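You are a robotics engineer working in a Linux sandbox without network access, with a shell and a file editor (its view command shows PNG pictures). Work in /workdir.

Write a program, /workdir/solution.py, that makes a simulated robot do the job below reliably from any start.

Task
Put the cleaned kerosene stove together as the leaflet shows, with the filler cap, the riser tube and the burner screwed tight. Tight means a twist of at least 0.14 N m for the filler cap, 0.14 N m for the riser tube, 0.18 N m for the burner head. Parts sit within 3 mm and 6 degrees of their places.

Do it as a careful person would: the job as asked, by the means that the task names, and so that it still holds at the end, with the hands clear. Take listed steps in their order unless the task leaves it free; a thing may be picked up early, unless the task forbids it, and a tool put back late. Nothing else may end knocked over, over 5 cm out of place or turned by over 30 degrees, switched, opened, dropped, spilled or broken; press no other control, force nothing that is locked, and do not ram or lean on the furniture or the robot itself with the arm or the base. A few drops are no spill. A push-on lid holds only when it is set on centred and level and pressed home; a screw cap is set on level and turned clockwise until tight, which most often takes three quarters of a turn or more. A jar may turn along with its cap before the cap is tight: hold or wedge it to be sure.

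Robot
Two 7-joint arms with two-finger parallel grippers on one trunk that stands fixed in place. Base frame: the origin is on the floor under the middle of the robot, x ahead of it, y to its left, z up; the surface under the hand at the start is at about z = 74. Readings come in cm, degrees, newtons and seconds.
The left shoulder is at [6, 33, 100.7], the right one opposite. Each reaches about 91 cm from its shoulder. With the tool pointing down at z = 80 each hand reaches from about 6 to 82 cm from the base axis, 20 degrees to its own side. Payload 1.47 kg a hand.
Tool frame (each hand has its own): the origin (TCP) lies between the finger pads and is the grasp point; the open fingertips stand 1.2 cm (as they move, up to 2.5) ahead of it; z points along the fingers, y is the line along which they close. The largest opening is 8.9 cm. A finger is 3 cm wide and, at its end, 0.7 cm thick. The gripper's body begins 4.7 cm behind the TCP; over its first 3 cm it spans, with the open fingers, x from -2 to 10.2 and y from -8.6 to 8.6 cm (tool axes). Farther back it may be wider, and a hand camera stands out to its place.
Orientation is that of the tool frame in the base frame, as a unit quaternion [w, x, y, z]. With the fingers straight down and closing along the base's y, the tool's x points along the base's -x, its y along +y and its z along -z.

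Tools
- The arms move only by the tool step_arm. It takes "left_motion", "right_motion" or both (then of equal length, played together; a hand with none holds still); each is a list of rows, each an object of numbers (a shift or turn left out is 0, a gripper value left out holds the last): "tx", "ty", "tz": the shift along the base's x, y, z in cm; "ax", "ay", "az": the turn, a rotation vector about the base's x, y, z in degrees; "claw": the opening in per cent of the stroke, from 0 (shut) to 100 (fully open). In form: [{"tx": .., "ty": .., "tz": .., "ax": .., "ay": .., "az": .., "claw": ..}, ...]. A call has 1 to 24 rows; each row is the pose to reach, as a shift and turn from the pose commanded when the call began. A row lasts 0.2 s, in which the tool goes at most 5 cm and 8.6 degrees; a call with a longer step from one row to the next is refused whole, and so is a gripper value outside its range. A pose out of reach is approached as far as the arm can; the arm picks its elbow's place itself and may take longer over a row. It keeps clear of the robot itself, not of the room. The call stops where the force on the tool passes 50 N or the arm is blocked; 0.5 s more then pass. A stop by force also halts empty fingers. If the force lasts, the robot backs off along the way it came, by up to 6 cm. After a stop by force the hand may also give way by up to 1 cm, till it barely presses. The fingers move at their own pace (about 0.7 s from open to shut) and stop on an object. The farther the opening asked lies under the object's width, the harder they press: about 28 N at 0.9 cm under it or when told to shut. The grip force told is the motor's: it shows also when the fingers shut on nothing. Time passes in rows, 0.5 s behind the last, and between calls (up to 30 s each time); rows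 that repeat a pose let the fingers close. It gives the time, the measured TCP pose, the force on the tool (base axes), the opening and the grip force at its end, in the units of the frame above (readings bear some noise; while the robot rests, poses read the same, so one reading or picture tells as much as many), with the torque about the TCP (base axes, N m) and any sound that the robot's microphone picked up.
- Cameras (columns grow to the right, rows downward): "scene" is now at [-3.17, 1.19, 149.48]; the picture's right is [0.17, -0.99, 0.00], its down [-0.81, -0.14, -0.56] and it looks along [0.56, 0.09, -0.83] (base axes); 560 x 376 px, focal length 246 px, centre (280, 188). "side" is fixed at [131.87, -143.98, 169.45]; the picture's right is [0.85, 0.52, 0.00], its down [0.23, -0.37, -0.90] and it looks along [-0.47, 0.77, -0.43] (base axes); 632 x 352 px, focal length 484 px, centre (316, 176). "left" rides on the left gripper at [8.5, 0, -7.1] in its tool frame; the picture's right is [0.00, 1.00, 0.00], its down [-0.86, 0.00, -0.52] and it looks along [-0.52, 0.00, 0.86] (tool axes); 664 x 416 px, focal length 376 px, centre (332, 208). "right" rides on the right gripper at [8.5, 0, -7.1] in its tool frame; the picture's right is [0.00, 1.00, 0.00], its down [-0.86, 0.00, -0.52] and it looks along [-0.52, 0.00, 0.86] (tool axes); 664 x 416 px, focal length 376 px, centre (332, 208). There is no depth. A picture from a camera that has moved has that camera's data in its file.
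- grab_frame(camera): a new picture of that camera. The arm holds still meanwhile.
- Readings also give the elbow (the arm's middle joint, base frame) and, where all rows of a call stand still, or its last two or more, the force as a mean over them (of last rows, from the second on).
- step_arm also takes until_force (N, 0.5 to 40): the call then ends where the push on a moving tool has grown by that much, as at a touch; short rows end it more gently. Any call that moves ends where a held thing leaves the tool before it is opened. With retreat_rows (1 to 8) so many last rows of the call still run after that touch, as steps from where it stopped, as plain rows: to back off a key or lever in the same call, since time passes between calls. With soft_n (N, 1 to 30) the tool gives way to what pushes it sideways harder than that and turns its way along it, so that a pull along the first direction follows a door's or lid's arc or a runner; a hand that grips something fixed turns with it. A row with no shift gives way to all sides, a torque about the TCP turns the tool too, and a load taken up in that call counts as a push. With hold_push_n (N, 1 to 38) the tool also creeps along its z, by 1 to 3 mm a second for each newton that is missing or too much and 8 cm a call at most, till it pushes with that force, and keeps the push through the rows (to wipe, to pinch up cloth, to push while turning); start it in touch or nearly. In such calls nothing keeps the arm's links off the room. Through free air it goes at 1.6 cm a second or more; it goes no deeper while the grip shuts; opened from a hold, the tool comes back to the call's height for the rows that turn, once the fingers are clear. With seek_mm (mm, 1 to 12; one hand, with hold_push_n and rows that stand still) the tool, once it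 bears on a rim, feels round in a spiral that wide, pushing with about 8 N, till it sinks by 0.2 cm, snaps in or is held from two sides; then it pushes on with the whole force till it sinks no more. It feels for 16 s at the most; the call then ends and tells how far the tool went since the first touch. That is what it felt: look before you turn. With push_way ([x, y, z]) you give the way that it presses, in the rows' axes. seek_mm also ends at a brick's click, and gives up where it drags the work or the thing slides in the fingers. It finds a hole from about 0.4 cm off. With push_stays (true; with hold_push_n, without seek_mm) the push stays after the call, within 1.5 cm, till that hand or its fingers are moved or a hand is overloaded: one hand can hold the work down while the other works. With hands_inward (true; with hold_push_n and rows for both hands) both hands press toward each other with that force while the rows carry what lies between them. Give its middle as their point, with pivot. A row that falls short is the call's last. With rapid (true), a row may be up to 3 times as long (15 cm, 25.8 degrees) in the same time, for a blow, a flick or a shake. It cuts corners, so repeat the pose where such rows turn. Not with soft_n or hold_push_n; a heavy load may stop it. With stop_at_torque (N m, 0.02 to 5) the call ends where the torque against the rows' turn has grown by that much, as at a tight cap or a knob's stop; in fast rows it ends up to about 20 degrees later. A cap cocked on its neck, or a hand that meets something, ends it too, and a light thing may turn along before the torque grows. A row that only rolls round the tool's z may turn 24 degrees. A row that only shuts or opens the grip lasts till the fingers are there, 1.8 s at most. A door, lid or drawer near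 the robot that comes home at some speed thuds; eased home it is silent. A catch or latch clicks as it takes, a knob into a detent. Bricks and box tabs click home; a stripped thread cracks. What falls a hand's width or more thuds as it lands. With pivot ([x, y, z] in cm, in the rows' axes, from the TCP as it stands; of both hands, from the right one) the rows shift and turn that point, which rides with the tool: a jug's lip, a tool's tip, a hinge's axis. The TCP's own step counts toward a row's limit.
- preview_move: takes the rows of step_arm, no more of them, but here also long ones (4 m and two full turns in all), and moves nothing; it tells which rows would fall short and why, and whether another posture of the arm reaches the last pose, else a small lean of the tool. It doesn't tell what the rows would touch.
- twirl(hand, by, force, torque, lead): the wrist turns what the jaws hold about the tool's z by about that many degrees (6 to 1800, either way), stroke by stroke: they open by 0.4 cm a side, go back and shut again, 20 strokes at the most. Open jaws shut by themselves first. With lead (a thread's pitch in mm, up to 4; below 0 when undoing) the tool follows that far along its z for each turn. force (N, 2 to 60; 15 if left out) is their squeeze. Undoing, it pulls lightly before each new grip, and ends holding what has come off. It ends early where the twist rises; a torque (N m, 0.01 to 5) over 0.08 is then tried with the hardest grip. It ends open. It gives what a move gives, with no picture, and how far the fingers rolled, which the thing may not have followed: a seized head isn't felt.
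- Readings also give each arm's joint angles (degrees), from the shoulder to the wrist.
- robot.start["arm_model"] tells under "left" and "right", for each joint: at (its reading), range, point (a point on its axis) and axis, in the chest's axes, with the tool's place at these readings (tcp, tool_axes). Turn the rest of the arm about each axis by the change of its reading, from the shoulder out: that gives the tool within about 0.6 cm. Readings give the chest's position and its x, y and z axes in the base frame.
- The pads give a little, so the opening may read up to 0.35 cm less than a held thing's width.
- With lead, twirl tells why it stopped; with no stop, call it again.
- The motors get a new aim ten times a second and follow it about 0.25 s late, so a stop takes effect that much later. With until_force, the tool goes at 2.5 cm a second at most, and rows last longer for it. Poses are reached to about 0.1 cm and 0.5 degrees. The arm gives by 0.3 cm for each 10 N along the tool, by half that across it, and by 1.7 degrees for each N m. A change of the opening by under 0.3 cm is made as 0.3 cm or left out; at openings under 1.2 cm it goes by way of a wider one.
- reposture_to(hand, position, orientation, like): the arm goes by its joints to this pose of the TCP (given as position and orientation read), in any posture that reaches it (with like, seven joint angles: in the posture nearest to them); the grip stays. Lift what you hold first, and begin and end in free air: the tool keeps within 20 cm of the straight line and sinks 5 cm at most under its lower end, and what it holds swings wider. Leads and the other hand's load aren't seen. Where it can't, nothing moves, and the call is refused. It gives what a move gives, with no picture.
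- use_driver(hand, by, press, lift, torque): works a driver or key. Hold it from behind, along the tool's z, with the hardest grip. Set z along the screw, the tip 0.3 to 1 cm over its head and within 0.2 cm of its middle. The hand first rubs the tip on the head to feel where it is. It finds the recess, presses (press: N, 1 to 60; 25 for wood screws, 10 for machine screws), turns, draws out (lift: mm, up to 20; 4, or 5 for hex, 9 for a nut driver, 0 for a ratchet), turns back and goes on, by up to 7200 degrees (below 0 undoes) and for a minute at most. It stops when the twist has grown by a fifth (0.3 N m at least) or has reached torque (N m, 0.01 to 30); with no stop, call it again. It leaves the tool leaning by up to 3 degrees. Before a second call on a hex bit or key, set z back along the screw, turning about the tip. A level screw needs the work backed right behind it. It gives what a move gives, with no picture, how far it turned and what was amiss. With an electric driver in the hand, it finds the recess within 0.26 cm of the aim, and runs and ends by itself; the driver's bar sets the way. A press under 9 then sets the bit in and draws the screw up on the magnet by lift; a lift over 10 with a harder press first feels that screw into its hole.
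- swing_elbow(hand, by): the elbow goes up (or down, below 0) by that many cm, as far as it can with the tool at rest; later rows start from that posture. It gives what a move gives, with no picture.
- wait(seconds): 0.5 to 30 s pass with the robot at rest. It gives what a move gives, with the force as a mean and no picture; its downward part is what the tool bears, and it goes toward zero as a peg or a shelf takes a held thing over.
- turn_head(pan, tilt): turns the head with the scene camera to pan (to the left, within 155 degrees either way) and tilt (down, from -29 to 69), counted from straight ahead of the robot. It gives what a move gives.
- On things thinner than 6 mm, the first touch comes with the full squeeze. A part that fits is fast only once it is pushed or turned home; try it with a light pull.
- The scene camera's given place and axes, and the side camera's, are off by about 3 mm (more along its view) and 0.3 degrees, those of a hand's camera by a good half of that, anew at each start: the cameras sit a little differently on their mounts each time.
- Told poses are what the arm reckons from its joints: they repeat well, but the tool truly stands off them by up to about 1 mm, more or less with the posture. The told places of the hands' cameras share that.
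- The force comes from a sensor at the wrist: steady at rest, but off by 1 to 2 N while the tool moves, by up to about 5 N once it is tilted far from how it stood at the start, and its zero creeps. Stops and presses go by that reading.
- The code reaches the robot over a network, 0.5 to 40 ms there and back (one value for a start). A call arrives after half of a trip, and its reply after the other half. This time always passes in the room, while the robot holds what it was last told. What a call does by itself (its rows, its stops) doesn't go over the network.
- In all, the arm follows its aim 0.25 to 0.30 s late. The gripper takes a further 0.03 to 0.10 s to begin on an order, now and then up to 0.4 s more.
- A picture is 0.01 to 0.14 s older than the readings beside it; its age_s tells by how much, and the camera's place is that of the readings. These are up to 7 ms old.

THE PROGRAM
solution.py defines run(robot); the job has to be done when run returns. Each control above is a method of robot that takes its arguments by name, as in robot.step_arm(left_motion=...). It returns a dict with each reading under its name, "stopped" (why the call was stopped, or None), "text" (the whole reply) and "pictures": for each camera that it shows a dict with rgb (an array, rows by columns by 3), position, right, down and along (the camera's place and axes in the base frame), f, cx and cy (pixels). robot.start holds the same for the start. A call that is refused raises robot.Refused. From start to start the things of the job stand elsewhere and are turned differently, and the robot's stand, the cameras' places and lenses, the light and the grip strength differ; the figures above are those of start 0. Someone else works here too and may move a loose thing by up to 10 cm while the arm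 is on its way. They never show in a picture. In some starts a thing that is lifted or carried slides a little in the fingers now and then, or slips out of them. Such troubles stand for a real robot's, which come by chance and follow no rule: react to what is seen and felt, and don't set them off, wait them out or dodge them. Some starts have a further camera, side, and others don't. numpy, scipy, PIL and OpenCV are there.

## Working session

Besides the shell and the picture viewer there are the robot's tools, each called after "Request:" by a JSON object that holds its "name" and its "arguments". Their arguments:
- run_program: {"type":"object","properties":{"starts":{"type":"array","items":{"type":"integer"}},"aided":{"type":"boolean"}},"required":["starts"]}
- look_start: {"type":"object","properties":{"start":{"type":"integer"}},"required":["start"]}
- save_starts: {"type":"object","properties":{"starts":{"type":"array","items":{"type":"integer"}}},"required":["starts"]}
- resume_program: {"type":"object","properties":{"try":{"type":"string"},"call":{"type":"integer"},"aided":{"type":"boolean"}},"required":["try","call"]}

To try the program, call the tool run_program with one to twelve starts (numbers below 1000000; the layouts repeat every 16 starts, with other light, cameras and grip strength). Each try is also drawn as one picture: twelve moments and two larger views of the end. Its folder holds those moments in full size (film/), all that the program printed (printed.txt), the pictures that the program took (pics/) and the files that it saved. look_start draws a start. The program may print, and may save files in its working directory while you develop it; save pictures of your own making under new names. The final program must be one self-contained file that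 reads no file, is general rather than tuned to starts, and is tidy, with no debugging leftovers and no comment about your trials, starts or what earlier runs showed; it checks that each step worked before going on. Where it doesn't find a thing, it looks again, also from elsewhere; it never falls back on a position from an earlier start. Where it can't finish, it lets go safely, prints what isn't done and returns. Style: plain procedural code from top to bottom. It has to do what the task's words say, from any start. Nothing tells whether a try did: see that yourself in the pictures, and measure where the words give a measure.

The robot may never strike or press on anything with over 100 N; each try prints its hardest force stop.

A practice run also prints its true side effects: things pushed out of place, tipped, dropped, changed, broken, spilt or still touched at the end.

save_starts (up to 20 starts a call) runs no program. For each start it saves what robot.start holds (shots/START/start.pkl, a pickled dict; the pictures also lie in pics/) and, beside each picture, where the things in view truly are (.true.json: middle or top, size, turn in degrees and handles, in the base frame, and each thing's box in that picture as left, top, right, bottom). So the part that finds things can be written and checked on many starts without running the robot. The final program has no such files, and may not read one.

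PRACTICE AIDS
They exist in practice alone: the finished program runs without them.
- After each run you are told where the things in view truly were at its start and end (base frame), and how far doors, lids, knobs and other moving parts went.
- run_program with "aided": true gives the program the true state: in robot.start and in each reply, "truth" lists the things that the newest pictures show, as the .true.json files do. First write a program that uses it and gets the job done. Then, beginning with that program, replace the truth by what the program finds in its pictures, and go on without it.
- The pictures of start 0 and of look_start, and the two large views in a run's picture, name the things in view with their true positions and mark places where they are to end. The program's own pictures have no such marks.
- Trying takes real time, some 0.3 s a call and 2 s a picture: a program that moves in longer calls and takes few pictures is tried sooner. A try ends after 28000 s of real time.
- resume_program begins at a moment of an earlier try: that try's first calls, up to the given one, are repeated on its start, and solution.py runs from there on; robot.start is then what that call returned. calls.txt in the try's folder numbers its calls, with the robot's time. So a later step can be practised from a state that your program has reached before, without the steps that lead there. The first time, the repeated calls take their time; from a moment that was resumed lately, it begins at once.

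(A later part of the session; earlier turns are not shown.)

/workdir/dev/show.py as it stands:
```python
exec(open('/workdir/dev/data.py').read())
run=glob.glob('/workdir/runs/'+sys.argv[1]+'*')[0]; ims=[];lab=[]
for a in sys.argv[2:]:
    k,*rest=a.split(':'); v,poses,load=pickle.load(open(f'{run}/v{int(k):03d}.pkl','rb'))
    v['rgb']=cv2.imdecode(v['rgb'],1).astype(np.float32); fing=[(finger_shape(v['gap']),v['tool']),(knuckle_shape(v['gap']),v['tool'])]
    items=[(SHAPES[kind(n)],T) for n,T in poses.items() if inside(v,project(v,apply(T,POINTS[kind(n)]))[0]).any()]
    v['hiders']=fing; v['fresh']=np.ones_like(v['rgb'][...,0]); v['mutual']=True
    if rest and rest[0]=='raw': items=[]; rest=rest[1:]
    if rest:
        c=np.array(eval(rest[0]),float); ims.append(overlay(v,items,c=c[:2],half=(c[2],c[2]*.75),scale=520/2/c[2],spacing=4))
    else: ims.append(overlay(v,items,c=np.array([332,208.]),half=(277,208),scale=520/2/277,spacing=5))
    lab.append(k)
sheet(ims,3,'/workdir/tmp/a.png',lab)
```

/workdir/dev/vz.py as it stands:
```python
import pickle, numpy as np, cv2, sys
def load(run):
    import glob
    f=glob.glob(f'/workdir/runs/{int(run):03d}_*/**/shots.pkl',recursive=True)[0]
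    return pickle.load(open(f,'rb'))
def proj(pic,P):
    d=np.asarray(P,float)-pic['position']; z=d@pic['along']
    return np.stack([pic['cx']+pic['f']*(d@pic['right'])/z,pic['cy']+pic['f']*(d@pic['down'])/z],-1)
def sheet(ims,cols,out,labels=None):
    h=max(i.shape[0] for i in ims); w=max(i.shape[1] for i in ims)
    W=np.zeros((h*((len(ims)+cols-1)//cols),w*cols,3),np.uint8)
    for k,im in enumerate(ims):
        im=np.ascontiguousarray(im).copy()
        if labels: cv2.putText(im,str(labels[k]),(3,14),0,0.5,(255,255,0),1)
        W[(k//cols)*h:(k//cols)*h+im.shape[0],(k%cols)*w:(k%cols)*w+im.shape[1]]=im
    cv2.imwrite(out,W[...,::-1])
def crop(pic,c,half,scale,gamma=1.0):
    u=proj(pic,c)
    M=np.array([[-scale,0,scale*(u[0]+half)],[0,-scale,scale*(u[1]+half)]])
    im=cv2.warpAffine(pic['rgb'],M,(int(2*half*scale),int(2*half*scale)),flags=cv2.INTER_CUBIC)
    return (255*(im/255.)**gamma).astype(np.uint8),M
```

```bash
cd /workdir; cat src/35_search.py; cat src/45_camera.py
```

```text
# ------------------------------------------------------------ searching for things

BRASS, DARK, RED, GREY, PLAIN, FRESH = range(2, 8)
TONES = {'pan ring': DARK, 'flame cap': DARK, 'flame ring': None, 'leg': DARK, 'pump plunger': RED, 'board': GREY, 'rack': GREY}
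LEVEL = ('tank body', 'tank fittings', 'rack blocks', *PLATES)
INVERTIBLE = ('filler cap', 'pump plunger', 'spirit cup', 'burner head', 'flame cap')
CUE_STEP = np.float32(1 / 30)   # cues are kept as bytes, in steps of this size
TEMPLATES = {}


def middle(name):
    V = SHAPES[name]['V']
    return (V.min(0) + V.max(0)) / 2


def rests(name):
    """The rotations in which a thing can rest on a flat top, but for its heading."""
    if name in PROFILES and name not in LEVEL:
        half = np.array(PROFILES[name], float)
        hull = cv2.convexHull(np.float32(np.r_[half, half * [-1, 1]]))[:, 0]
        sides = np.roll(hull, -1, 0) - hull
        tilts = {round(abs(heading(side))) for side in sides if np.linalg.norm(side) > 1.1} | {180}
        return [rot(Y, tilt) for tilt in sorted(tilts) if tilt < 170 or name in INVERTIBLE]
    return [rot(X, 90), rot(X, -90), rot(Y, 78.3), rot(Y, -90)] if name == 'leg' else [np.eye(3)]


def template(name, R):
    """For the thing turned by R and seen from above: 40 points on its silhouette and 24 on any of its edges.

    Each comes with its outward normal, about the thing's middle and in its own axes.
    """
    eye = frame(R.T @ rot(X, 180), middle(name) + R.T @ Z * 40)
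    view = {'T': eye, 'f': 800, 'centre': np.array([500, 500]), 'rgb': np.empty((1000, 1000, 0)), 'hiders': []}
    points = []
    for rim, count in ((True, 40), (False, 24)):
        own, pixels, normal, _ = outline(view, SHAPES[name], np.eye(4), rim=rim)
        order = np.argsort(np.arctan2(*(pixels - 500).T))
        pick = order[np.arange(count) * len(order) // count]
        points.append(np.stack([own[pick] - middle(name), normal[pick] @ eye[:3, :2].T]))
    return np.concatenate(points, 1).astype(np.float32)


def brass(rgb):
    """How surely each pixel is yellowish, or so bright that it has no colour left."""
    r, g, b = np.moveaxis(rgb, -1, 0)
    yellow = np.minimum(((r - b) / (r + b + 10) - 0.12) / 0.15, ((g - b) / (np.abs(r - b) + 5) - 0.2) / 0.2)
    return np.clip(np.maximum(yellow, (rgb.min(-1) - 215) / 20), 0, 1)


def silhouettes(view, shapes):
    mask = np.zeros(view['rgb'].shape[:2], np.uint8)
    for shape, T in shapes:
        for corners in project(view, apply(T, shape['V']))[0][shape['F']]:
            cv2.fillConvexPoly(mask, np.int32(np.clip(corners, -9999, 9999)), 1)
    return mask


def cues(view, blur):
    """For each pixel: the direction of its edge (two numbers), its four tones, whether it is in plain view, and fresh too."""
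    if blur not in view['cues']:
        light = np.log(view['rgb'] + 12)
        gx, gy = (cv2.Sobel(light, -1, k, 1 - k, scale=1 / 8) for k in (1, 0))
        xx, yy, xy = (gx * gx).sum(2), (gy * gy).sum(2), (gx * gy).sum(2)
        edges = np.dstack([xx - yy, 2 * xy]) / (xx + yy + 0.004)[..., None]
        red = np.clip(3 * (light[..., 0] + light[..., 2] - 2 * light[..., 1]) - 1, 0, 1)
        grey = np.clip(4 * (light[..., 0] - light[..., 2]), -9, 0.5)
        maps = np.dstack([edges * (1 + blur / 3) * view['fresh'][..., None], brass(view['rgb']), 10 - 2.5 * light.mean(2), red, grey])
        maps = cv2.GaussianBlur(maps, (0, 0), blur)
        plain = cv2.erode(1 - silhouettes(view, view['hiders']), np.ones((7, 7)), borderValue=0)
        maps = np.dstack([maps, plain, plain * view['fresh']]) / CUE_STEP
        view['cues'][blur] = np.clip(maps.round(), -127, 127).astype(np.int8).reshape(-1, 8)
    return view['cues'][blur]


def cues_at(view, blur, u):
    """The cues at pixels, which are given as columns and rows."""
    h, w = view['rgb'].shape[:2]
    index = np.clip(u[1] + 0.5, 0, h - 1).astype(int) * w + np.clip(u[0] + 0.5, 0, w - 1).astype(int)
    return cues(view, blur).take(index, 0) * CUE_STEP


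def templates(name, rotations, eye):
    """A thing's templates, which of them suits each of many poses, and its rotation; eye points from each to the camera."""
    if name not in TEMPLATES:
        rolled = [rot(X, 90) @ rot(Z, roll) for roll in range(0, 360, 20)] if name == 'leg' else rests(name)
        turned = [rot(Y, -a) for a in range(0, 181, 10)] if name in PROFILES else rolled
        TEMPLATES[name] = np.array([template(name, R) for R in turned]), np.array([R[2] for R in turned])
    shapes, sides = TEMPLATES[name]
    if name not in PROFILES:
        return shapes, np.argmax((eye[:, None] @ rotations)[:, 0] @ sides.T, 1), rotations
    axis = rotations[:, :, 2]
    side = np.cross(axis, eye) + 1e-6
    sine = np.linalg.norm(side, axis=1)
    side /= sine[:, None]
    slant = np.degrees(np.arctan2(sine, (axis * eye).sum(1)))
    return shapes, np.round(slant / 10).astype(int), np.stack([np.cross(side, axis), side, axis], 2)


def likeness(name, views, centres, rotations, blur, step=1):
    """How well the views show the thing at each of many poses of its middle; about 1 at best."""
    total, seen = np.zeros((2, len(centres)))
    tone, rim = TONES.get(name, BRASS), 40 // step
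    for view in views:
        some = inside(view, project(view, centres)[0], -12 * np.abs(SHAPES[name]['V'][:, :2]).max())
        eye = view['T'][:3, 3] - centres[some]
        shapes, which, R = templates(name, rotations[some], eye)
        own = shapes[:, :, ::step][which]
        points, normals = (own @ np.float32(R.transpose(0, 2, 1) @ view['T'][:3, :3])[:, None]).transpose(1, 3, 0, 2)
        points = points - np.float32(eye @ view['T'][:3, :3]).T[:, :, None]
        slope = points[:2] / np.maximum(points[2], 0.5)
        n = normals[:2] - slope * normals[2]
        n /= np.sqrt(n[0] ** 2 + n[1] ** 2 + 1e-9)
        u = slope * np.float32(view['f']) + np.float32(view['centre'])[:, None, None]
        on = cues_at(view, blur, u)
        within, beyond = (cues_at(view, blur, (u + side * (1 + blur) * n)[..., :rim]) for side in (-1, 1))
        score = ((on[..., 0] * (n[0] ** 2 - n[1] ** 2) + on[..., 1] * 2 * n[0] * n[1]) * on[..., PLAIN]).mean(1)
        if tone:
            contrast = (np.clip(within[..., tone] - beyond[..., tone], -1, 1) * on[:, :rim, FRESH]).mean(1)
        if name == 'leg':   # bright steel, which may be lighter or darker than what lies on both its sides
            score = 0.7 * score + 0.4 * np.abs(contrast)
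            within[..., BRASS] *= np.clip(2 * within[..., GREY], 0, 1)
        elif tone:
            score = 0.6 * score + (0.4 * contrast if tone != RED else np.minimum(contrast, 0.25))
        if tone in (DARK, None):
            score -= 0.5 * (within[..., BRASS] * on[:, :rim, PLAIN]).mean(1)
        total[some] += score
        seen[some] += on[..., PLAIN].mean(1)
    return total / (np.maximum(seen, min(0.8 * len(views), 1.5)) + 0.1 * min(len(views), 2))


def promising(name, views, spots):
    """The spots where the views show the thing's colour."""
    tone = TONES.get(name, BRASS)
    if tone not in (BRASS, RED) or name == 'rack blocks':
        return spots
    shown = np.zeros(len(spots), bool)
    for height in (1.5, 3, 7):
        there = np.array([cues_at(view, 3, project(view, np.c_[spots, np.full(len(spots), TABLE + height)])[0].T) for view in views])
        shown |= (there[..., tone] * there[..., PLAIN]).sum(0) > 0.25 * there[..., PLAIN].sum(0)
    if not shown.any():
        return spots
    return spots[cKDTree(spots[shown]).query(spots, distance_upper_bound=5)[0] < (4 if tone == RED else 1)]


def ground(points):
    """The height of the table, or of the plate on it, under each point."""
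    height = np.full(points.shape[:-1], TABLE)
    for name, (low, high) in PLATES.items():
        if name in POSES:
            own = apply(np.linalg.inv(POSES[name]), points)
            height[(own[..., 0] > low[0]) & (own[..., 0] < high[0]) & (own[..., 1] > low[1]) & (own[..., 1] < high[1])] += PLATE
    return height


def resting(name, centres, rotations):
    """The heights at which the middle of a thing so placed and turned touches the ground."""
    if name in LEVEL:
        return np.full(len(centres), TABLE + middle(name)[2])
    points = (POINTS[name][::1 + len(POINTS[name]) // 500] - middle(name)) @ rotations.transpose(0, 2, 1)
    return (ground(points + centres[:, None]) - points[..., 2]).max(1) + PLATE * (name == 'pan ring')


def laid(name, spot, R):
    """The pose of a thing that rests, turned by R, with its middle over the spot."""
    centre = np.r_[spot, 0.0]
    centre[2] = resting(kind(name), centre[None], R[None])[0]
    return frame(R, centre - R @ middle(kind(name)))


def search(name, views, spots):
    """The likeliest poses of a thing that rests near one of the spots (x, y), the best first, with their likeness."""
    size = np.ptp(SHAPES[name]['V'], axis=0).max()
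    spots = promising(name, views, spots)
    if size > 30:
        spots = spots[np.unique(np.round(spots / 1.5), axis=0, return_index=True)[1]]
    centres = np.c_[spots, np.zeros(len(spots))]
    floor = TABLE if name in LEVEL else ground(centres)
    found = []
    for rest in rests(name):
        centres[:, 2] = floor + resting(name, np.zeros((1, 3)), rest[None]) - TABLE
        round_ = name in PROFILES and abs(rest[2, 2]) > 0.99
        for yaw in np.arange(0, 360, 360 if round_ else 30 if size < 10 else 8):
            R = rot(Z, yaw) @ rest
            score = likeness(name, views, centres, np.broadcast_to(R, (len(spots), 3, 3)), 6 if size > 30 else 3, 2)
            found += [(score[i], centres[i].copy(), R) for i in np.argsort(-score)[:40]]
    seeds, count = [], 48 if name == 'leg' else 12
    for score, centre, R in sorted(found, key=lambda f: -f[0]):
        if len(seeds) < count and all(np.linalg.norm(centre - c) > 1.5 or angle(R[:, 2], S[:, 2]) > 35 for c, S in seeds):
            seeds.append((centre, R))
    best = []
    for T, score in sorted((anneal(name, views, *seed, size) for seed in seeds), key=lambda f: -f[1]):
        if all(distance(T, P)[0] > 0.5 or angle(T[:3, 2], P[:3, 2]) > 12 for P, _ in best):
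            best.append((T, score))
    return best


def anneal(name, views, centre, R, size):
    """Climbs to the likeliest low resting pose near the given one by trying ever smaller changes."""
    chance = np.random.default_rng(0)
    lean = 0 if name in LEVEL else 0.8 / size
    for width, blur in ((1, 3), (1, 3), (0.7, 2), (0.5, 2), (0.5, 1), (0.35, 1), (0.25, 1), (0.15, 1)):
        change = chance.normal(0, width, (200, 6)) * [0.5, 0.5, 0, lean, lean, 1.2 / size]
        change[:80, 3:5], change[0] = 0, 0
        centres, rotations = centre + change[:, :3], Rotation.from_rotvec(change[:, 3:]).as_matrix() @ R
        centres[:, 2] = resting(name, centres, rotations)
        score = likeness(name, views, centres, rotations, blur)
        best = np.argmax(score - 0.4 * centres[:, 2])
        centre, R = centres[best], rotations[best]
    return frame(R, centre - R @ middle(name)), score[best]


def refine(name, T, views, reach=(4, 2.5, 2)):
    """Fits the pose of a resting thing from a close guess; where the ground is even, it lies flat on it."""
    spread = np.array([0.5, 0.5, 0.5, 5, 5, 5.0])
    floor = ground(apply(T, POINTS[name]))
    if name in ('tank', *PLATES):
        T, spread = frame(rot(Z, heading(T[:3, 0])), [*T[:2, 3], TABLE]), [0.5, 0.5, 0.08, 0.15, 0.15, 4]
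    elif abs(T[2, 2]) > 0.98 and np.ptp(floor[apply(T, POINTS[name])[:, 2] < T[2, 3] + 9]) == 0 or abs(T[2, 2]) > 0.995:
        T = laid(name, apply(T, middle(name))[:2], swing(T[:3, 2], Z * T[2, 2]) @ T[:3, :3])
        spread = [0.5, 0.5, 0.08, 0.7, 0.7, 5]
    return fit(SHAPES[name], T, views, spread, reach)


def candidates(name, views, spots):
    """Fitted poses of a thing that rests near one of the spots, the best first, each with its merit."""
    guesses = search({'tank': 'tank body', 'rack': 'rack blocks'}.get(name, name), views, spots)
    if name == 'tank':
        rotations = np.array([rot(Z, yaw) for yaw in range(0, 360, 2)])
        centres = guesses[0][0][:3, 3] + rotations @ middle('tank fittings')
        score = likeness('tank fittings', views, centres, rotations, 2)
        peaks = np.nonzero(score == ndimage.maximum_filter1d(score, 15, mode='wrap'))[0]
        guesses = [anneal('tank fittings', views, centres[i], rotations[i], 18) for i in sorted(peaks, key=lambda i: -score[i])[:3]]
    elif name in PLATES:
        both = [T @ turn(Z, half) for T, _ in guesses[:2] for half in (0, 180)]
        guesses = sorted((anneal(name, views, apply(T, middle(name)), T[:3, :3], 30) for T in both), key=lambda f: -f[1])
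    found = []
    for T, score in guesses[:5]:
        if not found or score > 0.7 * guesses[0][1]:
            T, support = refine(name, T, views)
            found.append((T, (score + support) / 2 - 0.06 * (T[2, 2] < -0.9)))
    return sorted(found, key=lambda f: -f[1])
# ------------------------------------------------------------------- cameras

TOLD_MOUNT = {'left': frame(CAMERA_AXES, (8.53, 0, -7.12)), 'right': frame(CAMERA_AXES, (8.53, 0, -6.95))}


def in_the_way(hand, T):
    """The fingers, the knuckles and the load, as (mesh, pose) pairs for the tool pose T."""
    name, hiders = STATE[hand]['load'], [(finger_shape(gap(hand)), T), (knuckle_shape(gap(hand)), T)]
    return hiders + [(SHAPES[kind(name)], T @ STATE[hand]['grip'])] if name else hiders


def look(hand):
    """Takes a picture with the hand's camera."""
    picture = STATE['robot'].grab_frame(camera=hand)['pictures'][hand]
    axes = Rotation.from_matrix(np.array([picture['right'], picture['down'], picture['along']]).T).as_matrix()
    T = frame(axes, picture['position']) @ np.linalg.inv(TOLD_MOUNT[hand])
    STATE[hand]['bias'] = T @ np.linalg.inv(told_pose(hand))
    rgb = cv2.GaussianBlur(picture['rgb'].astype(np.float32), (0, 0), 0.6)
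    return {'rgb': rgb, 'T': T @ STATE[hand]['mount'], 'f': picture['f'], 'centre': np.array([picture['cx'], picture['cy']]) - 0.5,
            'tool': T, 'hand': hand, 'gap': gap(hand), 'hiders': in_the_way(hand, T), 'fresh': np.ones_like(rgb[..., 0]), 'cues': {}}


def calibrate(hand, views):
    """Finds how the camera sits on its mount from the fingers' outlines at several openings."""
    seen = [{**view, 'T': TOLD_MOUNT[hand], 'hiders': [(view['hiders'][1][0], np.eye(4))], 'shape': view['hiders'][0][0]} for view in views]
    centre = shift(TOLD_MOUNT[hand][:3, 3])
    for view in seen:
        view['shape'] = {**view['shape'], 'V': view['shape']['V'] - centre[:3, 3]}
    tries = [fit(None, centre @ shift(dx, 0, dz), seen, [0.25] * 3 + [0.17] * 3, (12, 7, 4, 2, 2), centre, True)
             for dx, dz in ((0, 0), (0.25, 0.25), (-0.25, -0.25))]
    T, support = max(tries, key=lambda t: t[1])
    STATE[hand]['mount'] = centre @ np.linalg.inv(T) @ TOLD_MOUNT[hand]
    for view in views:
        view['T'] = view['tool'] @ STATE[hand]['mount']
    return support


def camera_pose(hand, target, azimuth, slant, range_):
    """The tool pose that puts the camera range_ from the target, on the azimuth's side and slant from above it."""
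    R = rot(Z, azimuth) @ rot(Y, slant - 31.1) @ rot(X, 180)
    eye = np.asarray(target, float) - R @ CAMERA_AXES[:, 2] * range_
    return frame(R, eye - R @ TOLD_MOUNT[hand][:3, 3])
```

```bash
cd /workdir; export OMP_NUM_THREADS=1; grep -n "look " runs/040_start199/log.txt | head -40 | tr '\n' ';'; echo; grep -n -m3 -B12 -A3 TROUBLE runs/040_start199/log.txt | cut -c1-150 | head -50; python3 dev/show.py 040_start199 285:raw 288:raw 291:raw 294:raw 297:raw 300:raw 303:raw 306:raw 309:raw
```

```text
5:5 look left;8:8 look left;11:11 look left;14:14 look left;17:17 look right;20:20 look right;23:23 look right;26:26 look right;41:28 look right;43:30 look right;48:33 look right;49:  last look 0.78 [ 0.05 -0.   -0.03] 0.1;57:40 look right;64:44 look right;81:54 look right;89:61 look left;91:63 look left;152:113 look left;154:115 look left;163:120 look left;165:122 look left;172:127 look left;173:  last look 0.74 [ 0.13 -0.09 -0.04] 0.3;184:135 look left;186:137 look left;189:140 look left;192:143 look left;195:146 look left;198:149 look left;202:153 look right;205:156 look right;208:159 look right;211:162 look right;224:165 look left;227:168 look left;230:171 look left;233:174 look left;236:177 look left;239:180 look left;242:183 look right;
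169-124 repo l  p[57.33 45.97 96.34] f[ 0.1 -0.2 -1.4] m[-0.08 -0.06  0.  ] g8.88/0 
170-125 step l  p[57.39 45.89 96.37] f[ 0.1  0.3 -1.3] m[-0.13 -0.07 -0.03] g5.40/0 
171-126 step l  p[57.34 45.95 86.31] f[-0.3  0.5 -1.4] m[-0.15 -0.11 -0.02] g5.40/0 
172-127 look left
173-  last look 0.74 [ 0.13 -0.09 -0.04] 0.3
174-128 step l  p[57.92 45.07 85.15] f[ 0.4  0.3 -0.9] m[-0.1   0.   -0.05] g4.40/0 
175-129 step l {'until_force': 4} p[59.23 43.17 82.42] f[ 0.1  0.6 -1.3] m[-0.16 -0.06 -0.05] g4.40/0 
176-130 step l  p[59.22 43.16 82.44] f[ 0.1  0.5 -0.9] m[-0.16 -0.05 -0.05] g2.35/23 
177-took pump plunger True 2.35 2.38 [-0.01 -0.01  0.01]
178-131 step l  p[59.17 43.19 88.45] f[ 0.   0.3 -1.9] m[-0.14 -0.08 -0.02] g2.35/23 
179-132 step l  p[ 59.14  43.17 109.5 ] f[-0.1 -0.1 -1.4] m[-0.1 -0.1  0. ] g1.40/0 stopped in row 11 (left hand): the held thing left the tool; the c
180-     TEXT ["left joints allow a turn about the tool's z of: [260.0, -80.0]", 'heard: thud', 'stopped in row 11 (left hand): the held thing left th
181:TROUBLE the pump plunger slipped out of the fingers
182-133 repo l  p[59.42 46.07 89.76] f[-0.6  0.7 -0.5] m[-0.07 -0.07  0.  ] g1.40/0 
183-134 step l  p[59.45 46.07 89.83] f[-0.4 -0.4 -0.5] m[ 0.07 -0.07 -0.01] g8.88/0 
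184-135 look left
--
209-160 repo r  p[ 47.93  -8.02 107.62] f[-0.1  0.5  0.4] m[-0.07 -0.02  0.  ] g4.00/0 
210-161 step r  p[ 47.89  -8.01 107.61] f[0.1 0.5 0.6] m[-0.07  0.02  0.01] g8.85/0 
211-162 look right
212-   guess True [65.47 64.38 77.8 ] [-0.02 -0.01  1.  ] 0.14 0.12 0.12
213-   guess False [59.7  42.41 78.43] [-0. -0.  1.] 0.01 0.0 0.0
214-   guess False [57.21 43.04 94.09] [ 0.58  0.27 -0.77] 0.07 0.04 0.04
215-   guess False [57.31 43.16 94.59] [ 0.09 -0.89  0.44] 0.08 0.06 0.06
216-   guess False [58.84 43.1  94.63] [ 0.58 -0.64  0.5 ] 0.13 0.02 0.02
217-   guess False [56.68 41.89 94.98] [ 0.61  0.32 -0.73] 0.06 0.11 0.11
218-   guess False [56.9  43.42 92.72] [0.07 0.9  0.43] 0.06 0.11 0.11
219-   guess False [56.49 42.91 92.7 ] [0.24 0.91 0.34] 0.06 0.1 0.1
220-   guess False [56.48 41.64 93.85] [-0.13  0.28  0.95] 0.04 0.02 0.02
221:TROUBLE the pump plunger was not found
222-163 repo r  p[ 24.17 -51.89 112.06] f[0.1 1.  0.8] m[-0.14  0.03  0.  ] g8.85/0 
223-164 repo l  p[ 60.93  40.44 100.97] f[-0.1 -0.2 -0.7] m[ 0.02 -0.04  0.01] g8.88/0 
224-165 look left
--
253-   guess True [ 54.16 -56.34  75.63] [0.8  0.59 0.13] 0.19 0.04 0.04
254-   guess True [ 51.94 -56.56  75.43] [0.79 0.58 0.17] 0.12 0.05 0.05
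255-   guess True [ 53.13 -56.5   75.49] [-0.95  0.28  0.15] 0.18 0.06 0.06
256-   guess True [ 51.02 -56.88  75.38] [0.79 0.59 0.16] 0.12 0.04 0.04
257-   guess False [59.77 42.34 78.3 ] [ 0. -0.  1.] 0.01 0.0 0.0
258-   guess False [65.62 44.   76.82] [0.27 0.19 0.94] 0.07 0.1 0.1
259-   guess False [65.81 43.84 80.63] [0.39 0.41 0.83] 0.09 0.09 0.09
260-   guess False [50.17 36.66 96.63] [-0.67 -0.1  -0.74] 0.02 0.03 0.03
261-   guess False [47.68 35.72 94.37] [0.7  0.4  0.59] 0.02 0.06 0.06
262-   guess False [57.33 44.13 94.59] [ 0.93 -0.27  0.26] 0.03 0.06 0.06
263-   guess False [63.99 43.41 80.95] [-0.17  0.27  0.95] 0.08 0.09 0.09
264-   guess False [48.87 35.94 95.48] [-0.64 -0.29 -0.71] 0.02 0.06 0.06
265:TROUBLE the pump plunger was not found
266-193 repo r  p[ 24.03 -51.97 111.98] f[-0.1  1.4  0.6] m[-0.2  -0.01  0.  ] g8.88/0 
267-194 repo l  p[ 60.93  40.43 101.05] f[ 0.   0.  -0.9] m[-0.02 -0.01 -0.01] g8.88/0 
268-195 look left
```

View /workdir/runs/040_start199/film.png

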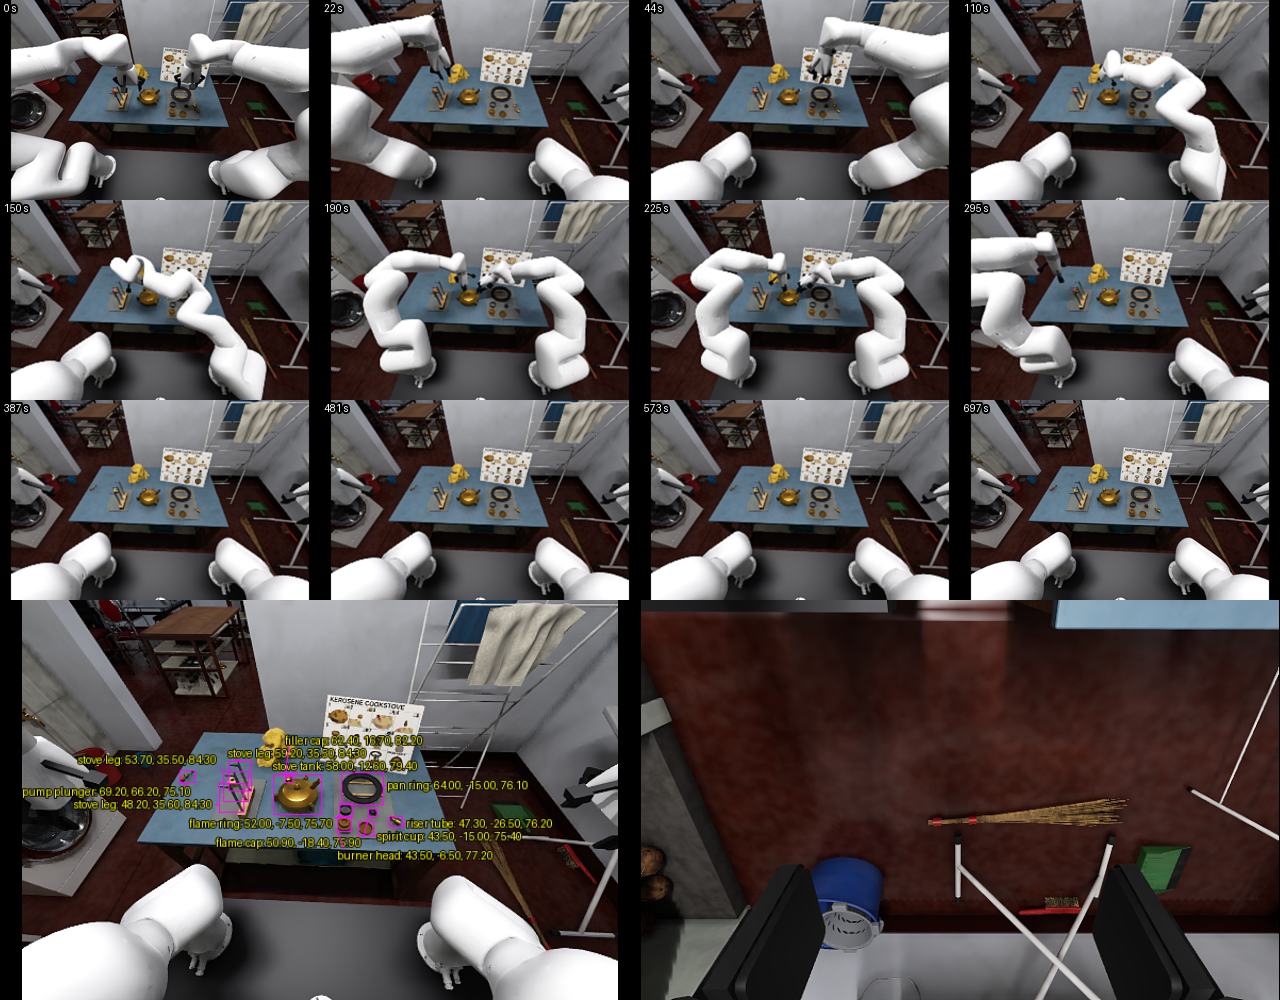

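View /workdir/tmp/a.png

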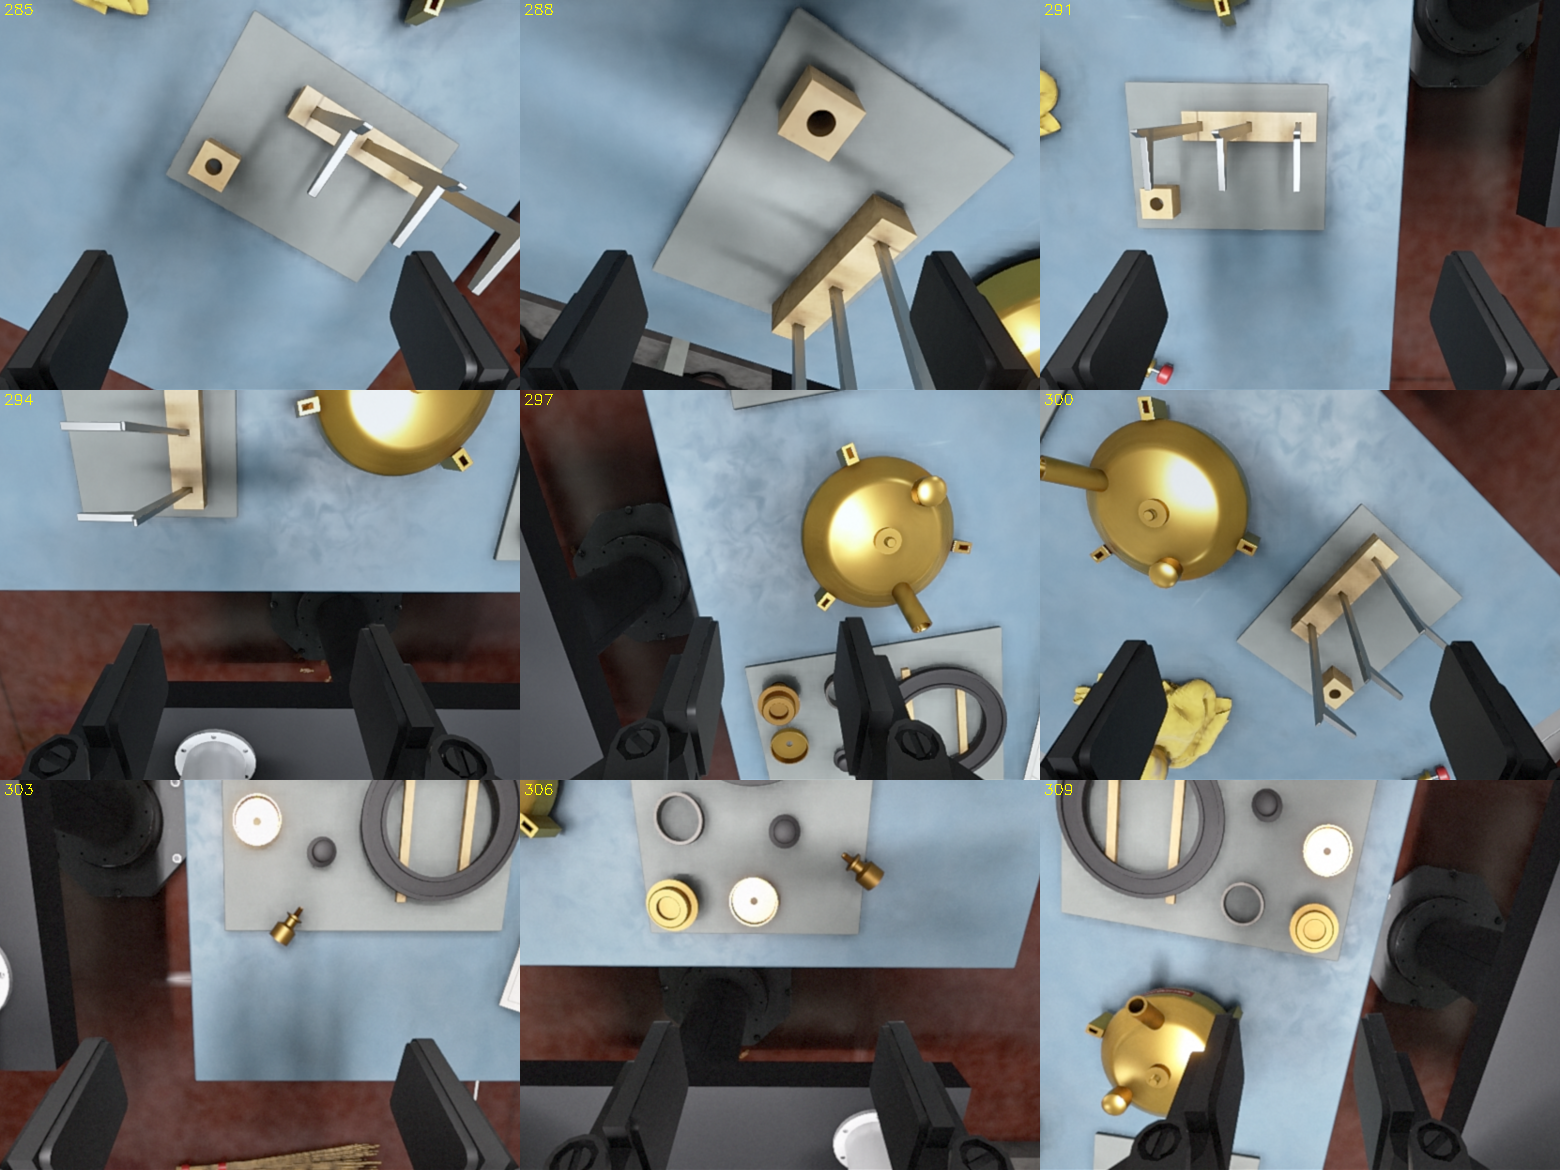

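```bash
cd /workdir; cat dev/data.py; cat dev/dl.py; cat dev/falltest.py; ls shots | tr '\n' ' '
```

```text
import sys; sys.path.insert(0,'/workdir/dev')
import numpy as np, cv2, pickle, glob, json, time
from vz import sheet
np.set_printoptions(precision=2,suppress=True,linewidth=170)
for f in sorted(glob.glob(__import__('os').environ.get('SRC','/workdir/src')+'/*.py')): exec(compile(open(f).read(),f,'exec'))
def survey_views(s):
    f=sorted(glob.glob(f'/workdir/runs/009_start{s}/views.pkl')+glob.glob(f'/workdir/runs/010_start{s}/views.pkl'))[0]
    V=pickle.load(open(f,'rb'))
    if isinstance(V,tuple): V=V[0]
    for v in V: v['rgb']=v['rgb'].astype(np.float32); v['cues']={}; v['fresh']=np.ones_like(v['rgb'][...,0])
    return V
def true_things(s):
    th={}
    for f in sorted(glob.glob(f'/workdir/shots/{s%16}/pics/*.true.json')):
        for t in json.load(open(f))['things']: th[(t['name'],tuple(t['centre']))]=t
    return list(th.values())
def overlay(view,items,c=None,half=None,scale=3,gamma=0.7,spacing=3):
    pts=[outline({**view,'hiders':view['hiders']+[o for o in items if o[1] is not T and len(o[0]['V'])>100 and view.get('mutual')]},s,T,spacing) for s,T in items]
    allp=np.vstack([p[1] for p in pts]+[np.zeros((0,2))])
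    if len(allp)==0: allp=np.array([[332,208.]])
    if c is None: c=(allp.min(0)+allp.max(0))/2
    if half is None: half=(allp.max(0)-allp.min(0))/2+10
    half=np.ones(2)*half
    if scale>20: scale=scale/(2*half.max())
    M=np.array([[scale,0,scale*(half[0]-c[0])],[0,scale,scale*(half[1]-c[1])]])
    im=cv2.warpAffine(view['rgb'].astype(np.float32),M,(int(2*half[0]*scale),int(2*half[1]*scale)),flags=cv2.INTER_CUBIC)
    im=(255*(np.clip(im,0,255)/255.)**gamma).astype(np.uint8)
    for own,u,n,con in pts:
        for q,cc in zip(u@M[:,:2].T+M[:,2],con):
            cv2.circle(im,(int(q[0]*16),int(q[1]*16)),12,(0,255,0) if cc else (255,0,255),-1,cv2.LINE_AA,4)
    return im
exec(open('/workdir/dev/data.py').read())
def log(*a): pass
def note(*a): pass
def unpack(v):
    v=dict(v); v['rgb']=cv2.imdecode(v['rgb'],1).astype(np.float32); v['cues']={}; v['fresh']=np.ones_like(v['rgb'][...,0])
    v['hiders']=[(finger_shape(v['gap']),v['tool']),(knuckle_shape(v['gap']),v['tool'])]; return v
class R_: pass
def load(f,pics=True):
    d=pickle.load(open(glob.glob('/workdir/runs/'+f)[0] if f[0]!='/' else f,'rb'))
    POSES.clear(); POSES.update(d['poses']); STATE.update(d['state']); r=R_(); r.start=d['start']; STATE['robot']=r
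    name=d['name']; known=[centre_of(l) for l in LEGS if l!=name]
    ts=[t for t in d['truth'] if t['name']==('stove leg' if name in LEGS else name)]
    if name in LEGS: ts=sorted(ts,key=lambda t:-min(np.linalg.norm(k-t['centre']) for k in known))
    d['true']=ts[0] if ts else None
    if not pics: return d
    V=[unpack(v) for v in d['views']]; B=[unpack(v) for v in d['before']]; STATE['overview']=B
    return d,V,B
DROPS=sorted(glob.glob('/workdir/runs/027_*/drop*.pkl'))
exec(open('/workdir/dev/dl.py').read())
G=[]
def log(*a):
    if a[0]=='   guess': G.append(a[1:])
seen=set(); cases=[]
for f in sorted(glob.glob('/workdir/runs/*/drop*.pkl'),reverse=True):
    d=load(f,False)
    if d['true'] and len(d['views'])==10 and 70<d['true']['centre'][2]<95 and not (d['name'] in LEGS and d['true']['tilt']<10):
        key=(f.split('/')[3],d['name'],tuple(np.round(np.array(d['true']['centre'])/8)))
        if key not in seen: seen.add(key); cases.append(f)
sel=[c for c in cases if any(a in c for a in sys.argv[1:])] if not sys.argv[1].startswith('%') else cases[int(sys.argv[1][1])::2]
print(len(sel),'cases',flush=True)
for f in sel:
    d,V,B=load(f); name=d['name']; t=d['true']; c=np.array(t['centre'])
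    STATE.setdefault('clutter',NOTHING); G.clear(); t0=time.time()
    T,m=locate(name,V[:2]+[changes(v,b) for v,b in zip(V[2:10],B)],d.get('spot',centre_of(name)))
    e=np.linalg.norm(apply(T,middle(kind(name)))-c)
    ms=[(np.linalg.norm(g[1]-c),np.sqrt(g[3]*max(g[4],0))) for g in G]
    print(f[14:],name,'tilt',t['tilt'],round(angle(T[:3,2],Z)),'err %.1f merit %.2f'%(e,m),'OK ' if e<1.2 else 'near' if e<7 else 'BAD','far %.2f'%max([x[1] for x in ms if x[0]>7],default=0),'%ds'%(time.time()-t0),flush=True)
0 1 10 1011 11 12 13 14 15 16 17 2 27 29 3 30 4 42 5 50013 6 7 8 9 
```

```bash
cd /workdir; export OMP_NUM_THREADS=1; grep -n -m1 -B8 -A50 "leg slipped\|leg . slipped\|TROUBLE the second\|TROUBLE the .*leg.*slipped" runs/040_start206/log.txt | cut -c1-130 | grep -v "repo\|step" | head -40; python3 dev/show.py 040_start206 471:raw 473:raw 475:raw 478:raw 481:raw 484:raw 488:raw 491:raw 494:raw
```

```text
634-took second leg True 0.48 0.48 [ 0.06 -0.03  0.  ]
638-     TEXT ['heard: thud', 'stopped (left hand): the held thing left the tool; the commanded pose is now the measured one']
639:TROUBLE the second leg slipped out of the fingers
642-471 look left
644-473 look left
646-475 look left
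649-478 look left
652-481 look left
655-484 look left
659-488 look right
662-491 look right
665-494 look right
668-497 look right
669-   guess True [45.35 34.56 74.94] [-0.99 -0.06  0.15] 0.09 0.1 0.21
670-   guess True [39.63 31.07 75.41] [-0.02  0.96  0.28] 0.13 0.16 0.22
671-   guess True [40.39 30.23 75.25] [0.02 0.96 0.28] 0.11 0.15 0.21
672-   guess True [39.35 31.33 76.62] [-0.03  1.    0.01] 0.11 0.16 0.24
673-   guess True [40.32 31.53 74.52] [0.02 0.98 0.22] 0.11 0.09 0.15
674-   guess False [18.34 35.34 74.1 ] [0.01 1.   0.02] 0.14 0.13 0.09
675-   guess False [18.45 32.39 74.97] [-0.  1. -0.] 0.15 0.12 0.08
676-   guess False [21.32 37.08 76.24] [-0.04  1.   -0.07] 0.15 0.11 0.07
677-   guess False [18.45 34.06 74.43] [0.02 1.   0.04] 0.11 0.14 0.09
678-   guess False [21.73 39.28 76.47] [-0.04 -1.   -0.01] 0.14 0.0 0.0
679-   guess False [22.1  39.69 77.33] [-0.03  1.   -0.05] 0.16 0.0 0.0
680-   guess False [18.67 32.62 75.66] [-0.  1. -0.] 0.18 0.12 0.08
681-   guess False [18.47 35.82 75.25] [-0.    1.   -0.01] 0.22 0.13 0.09
682-TROUBLE the second leg was not found
685-500 look left
687-502 look left
689-504 look left
```

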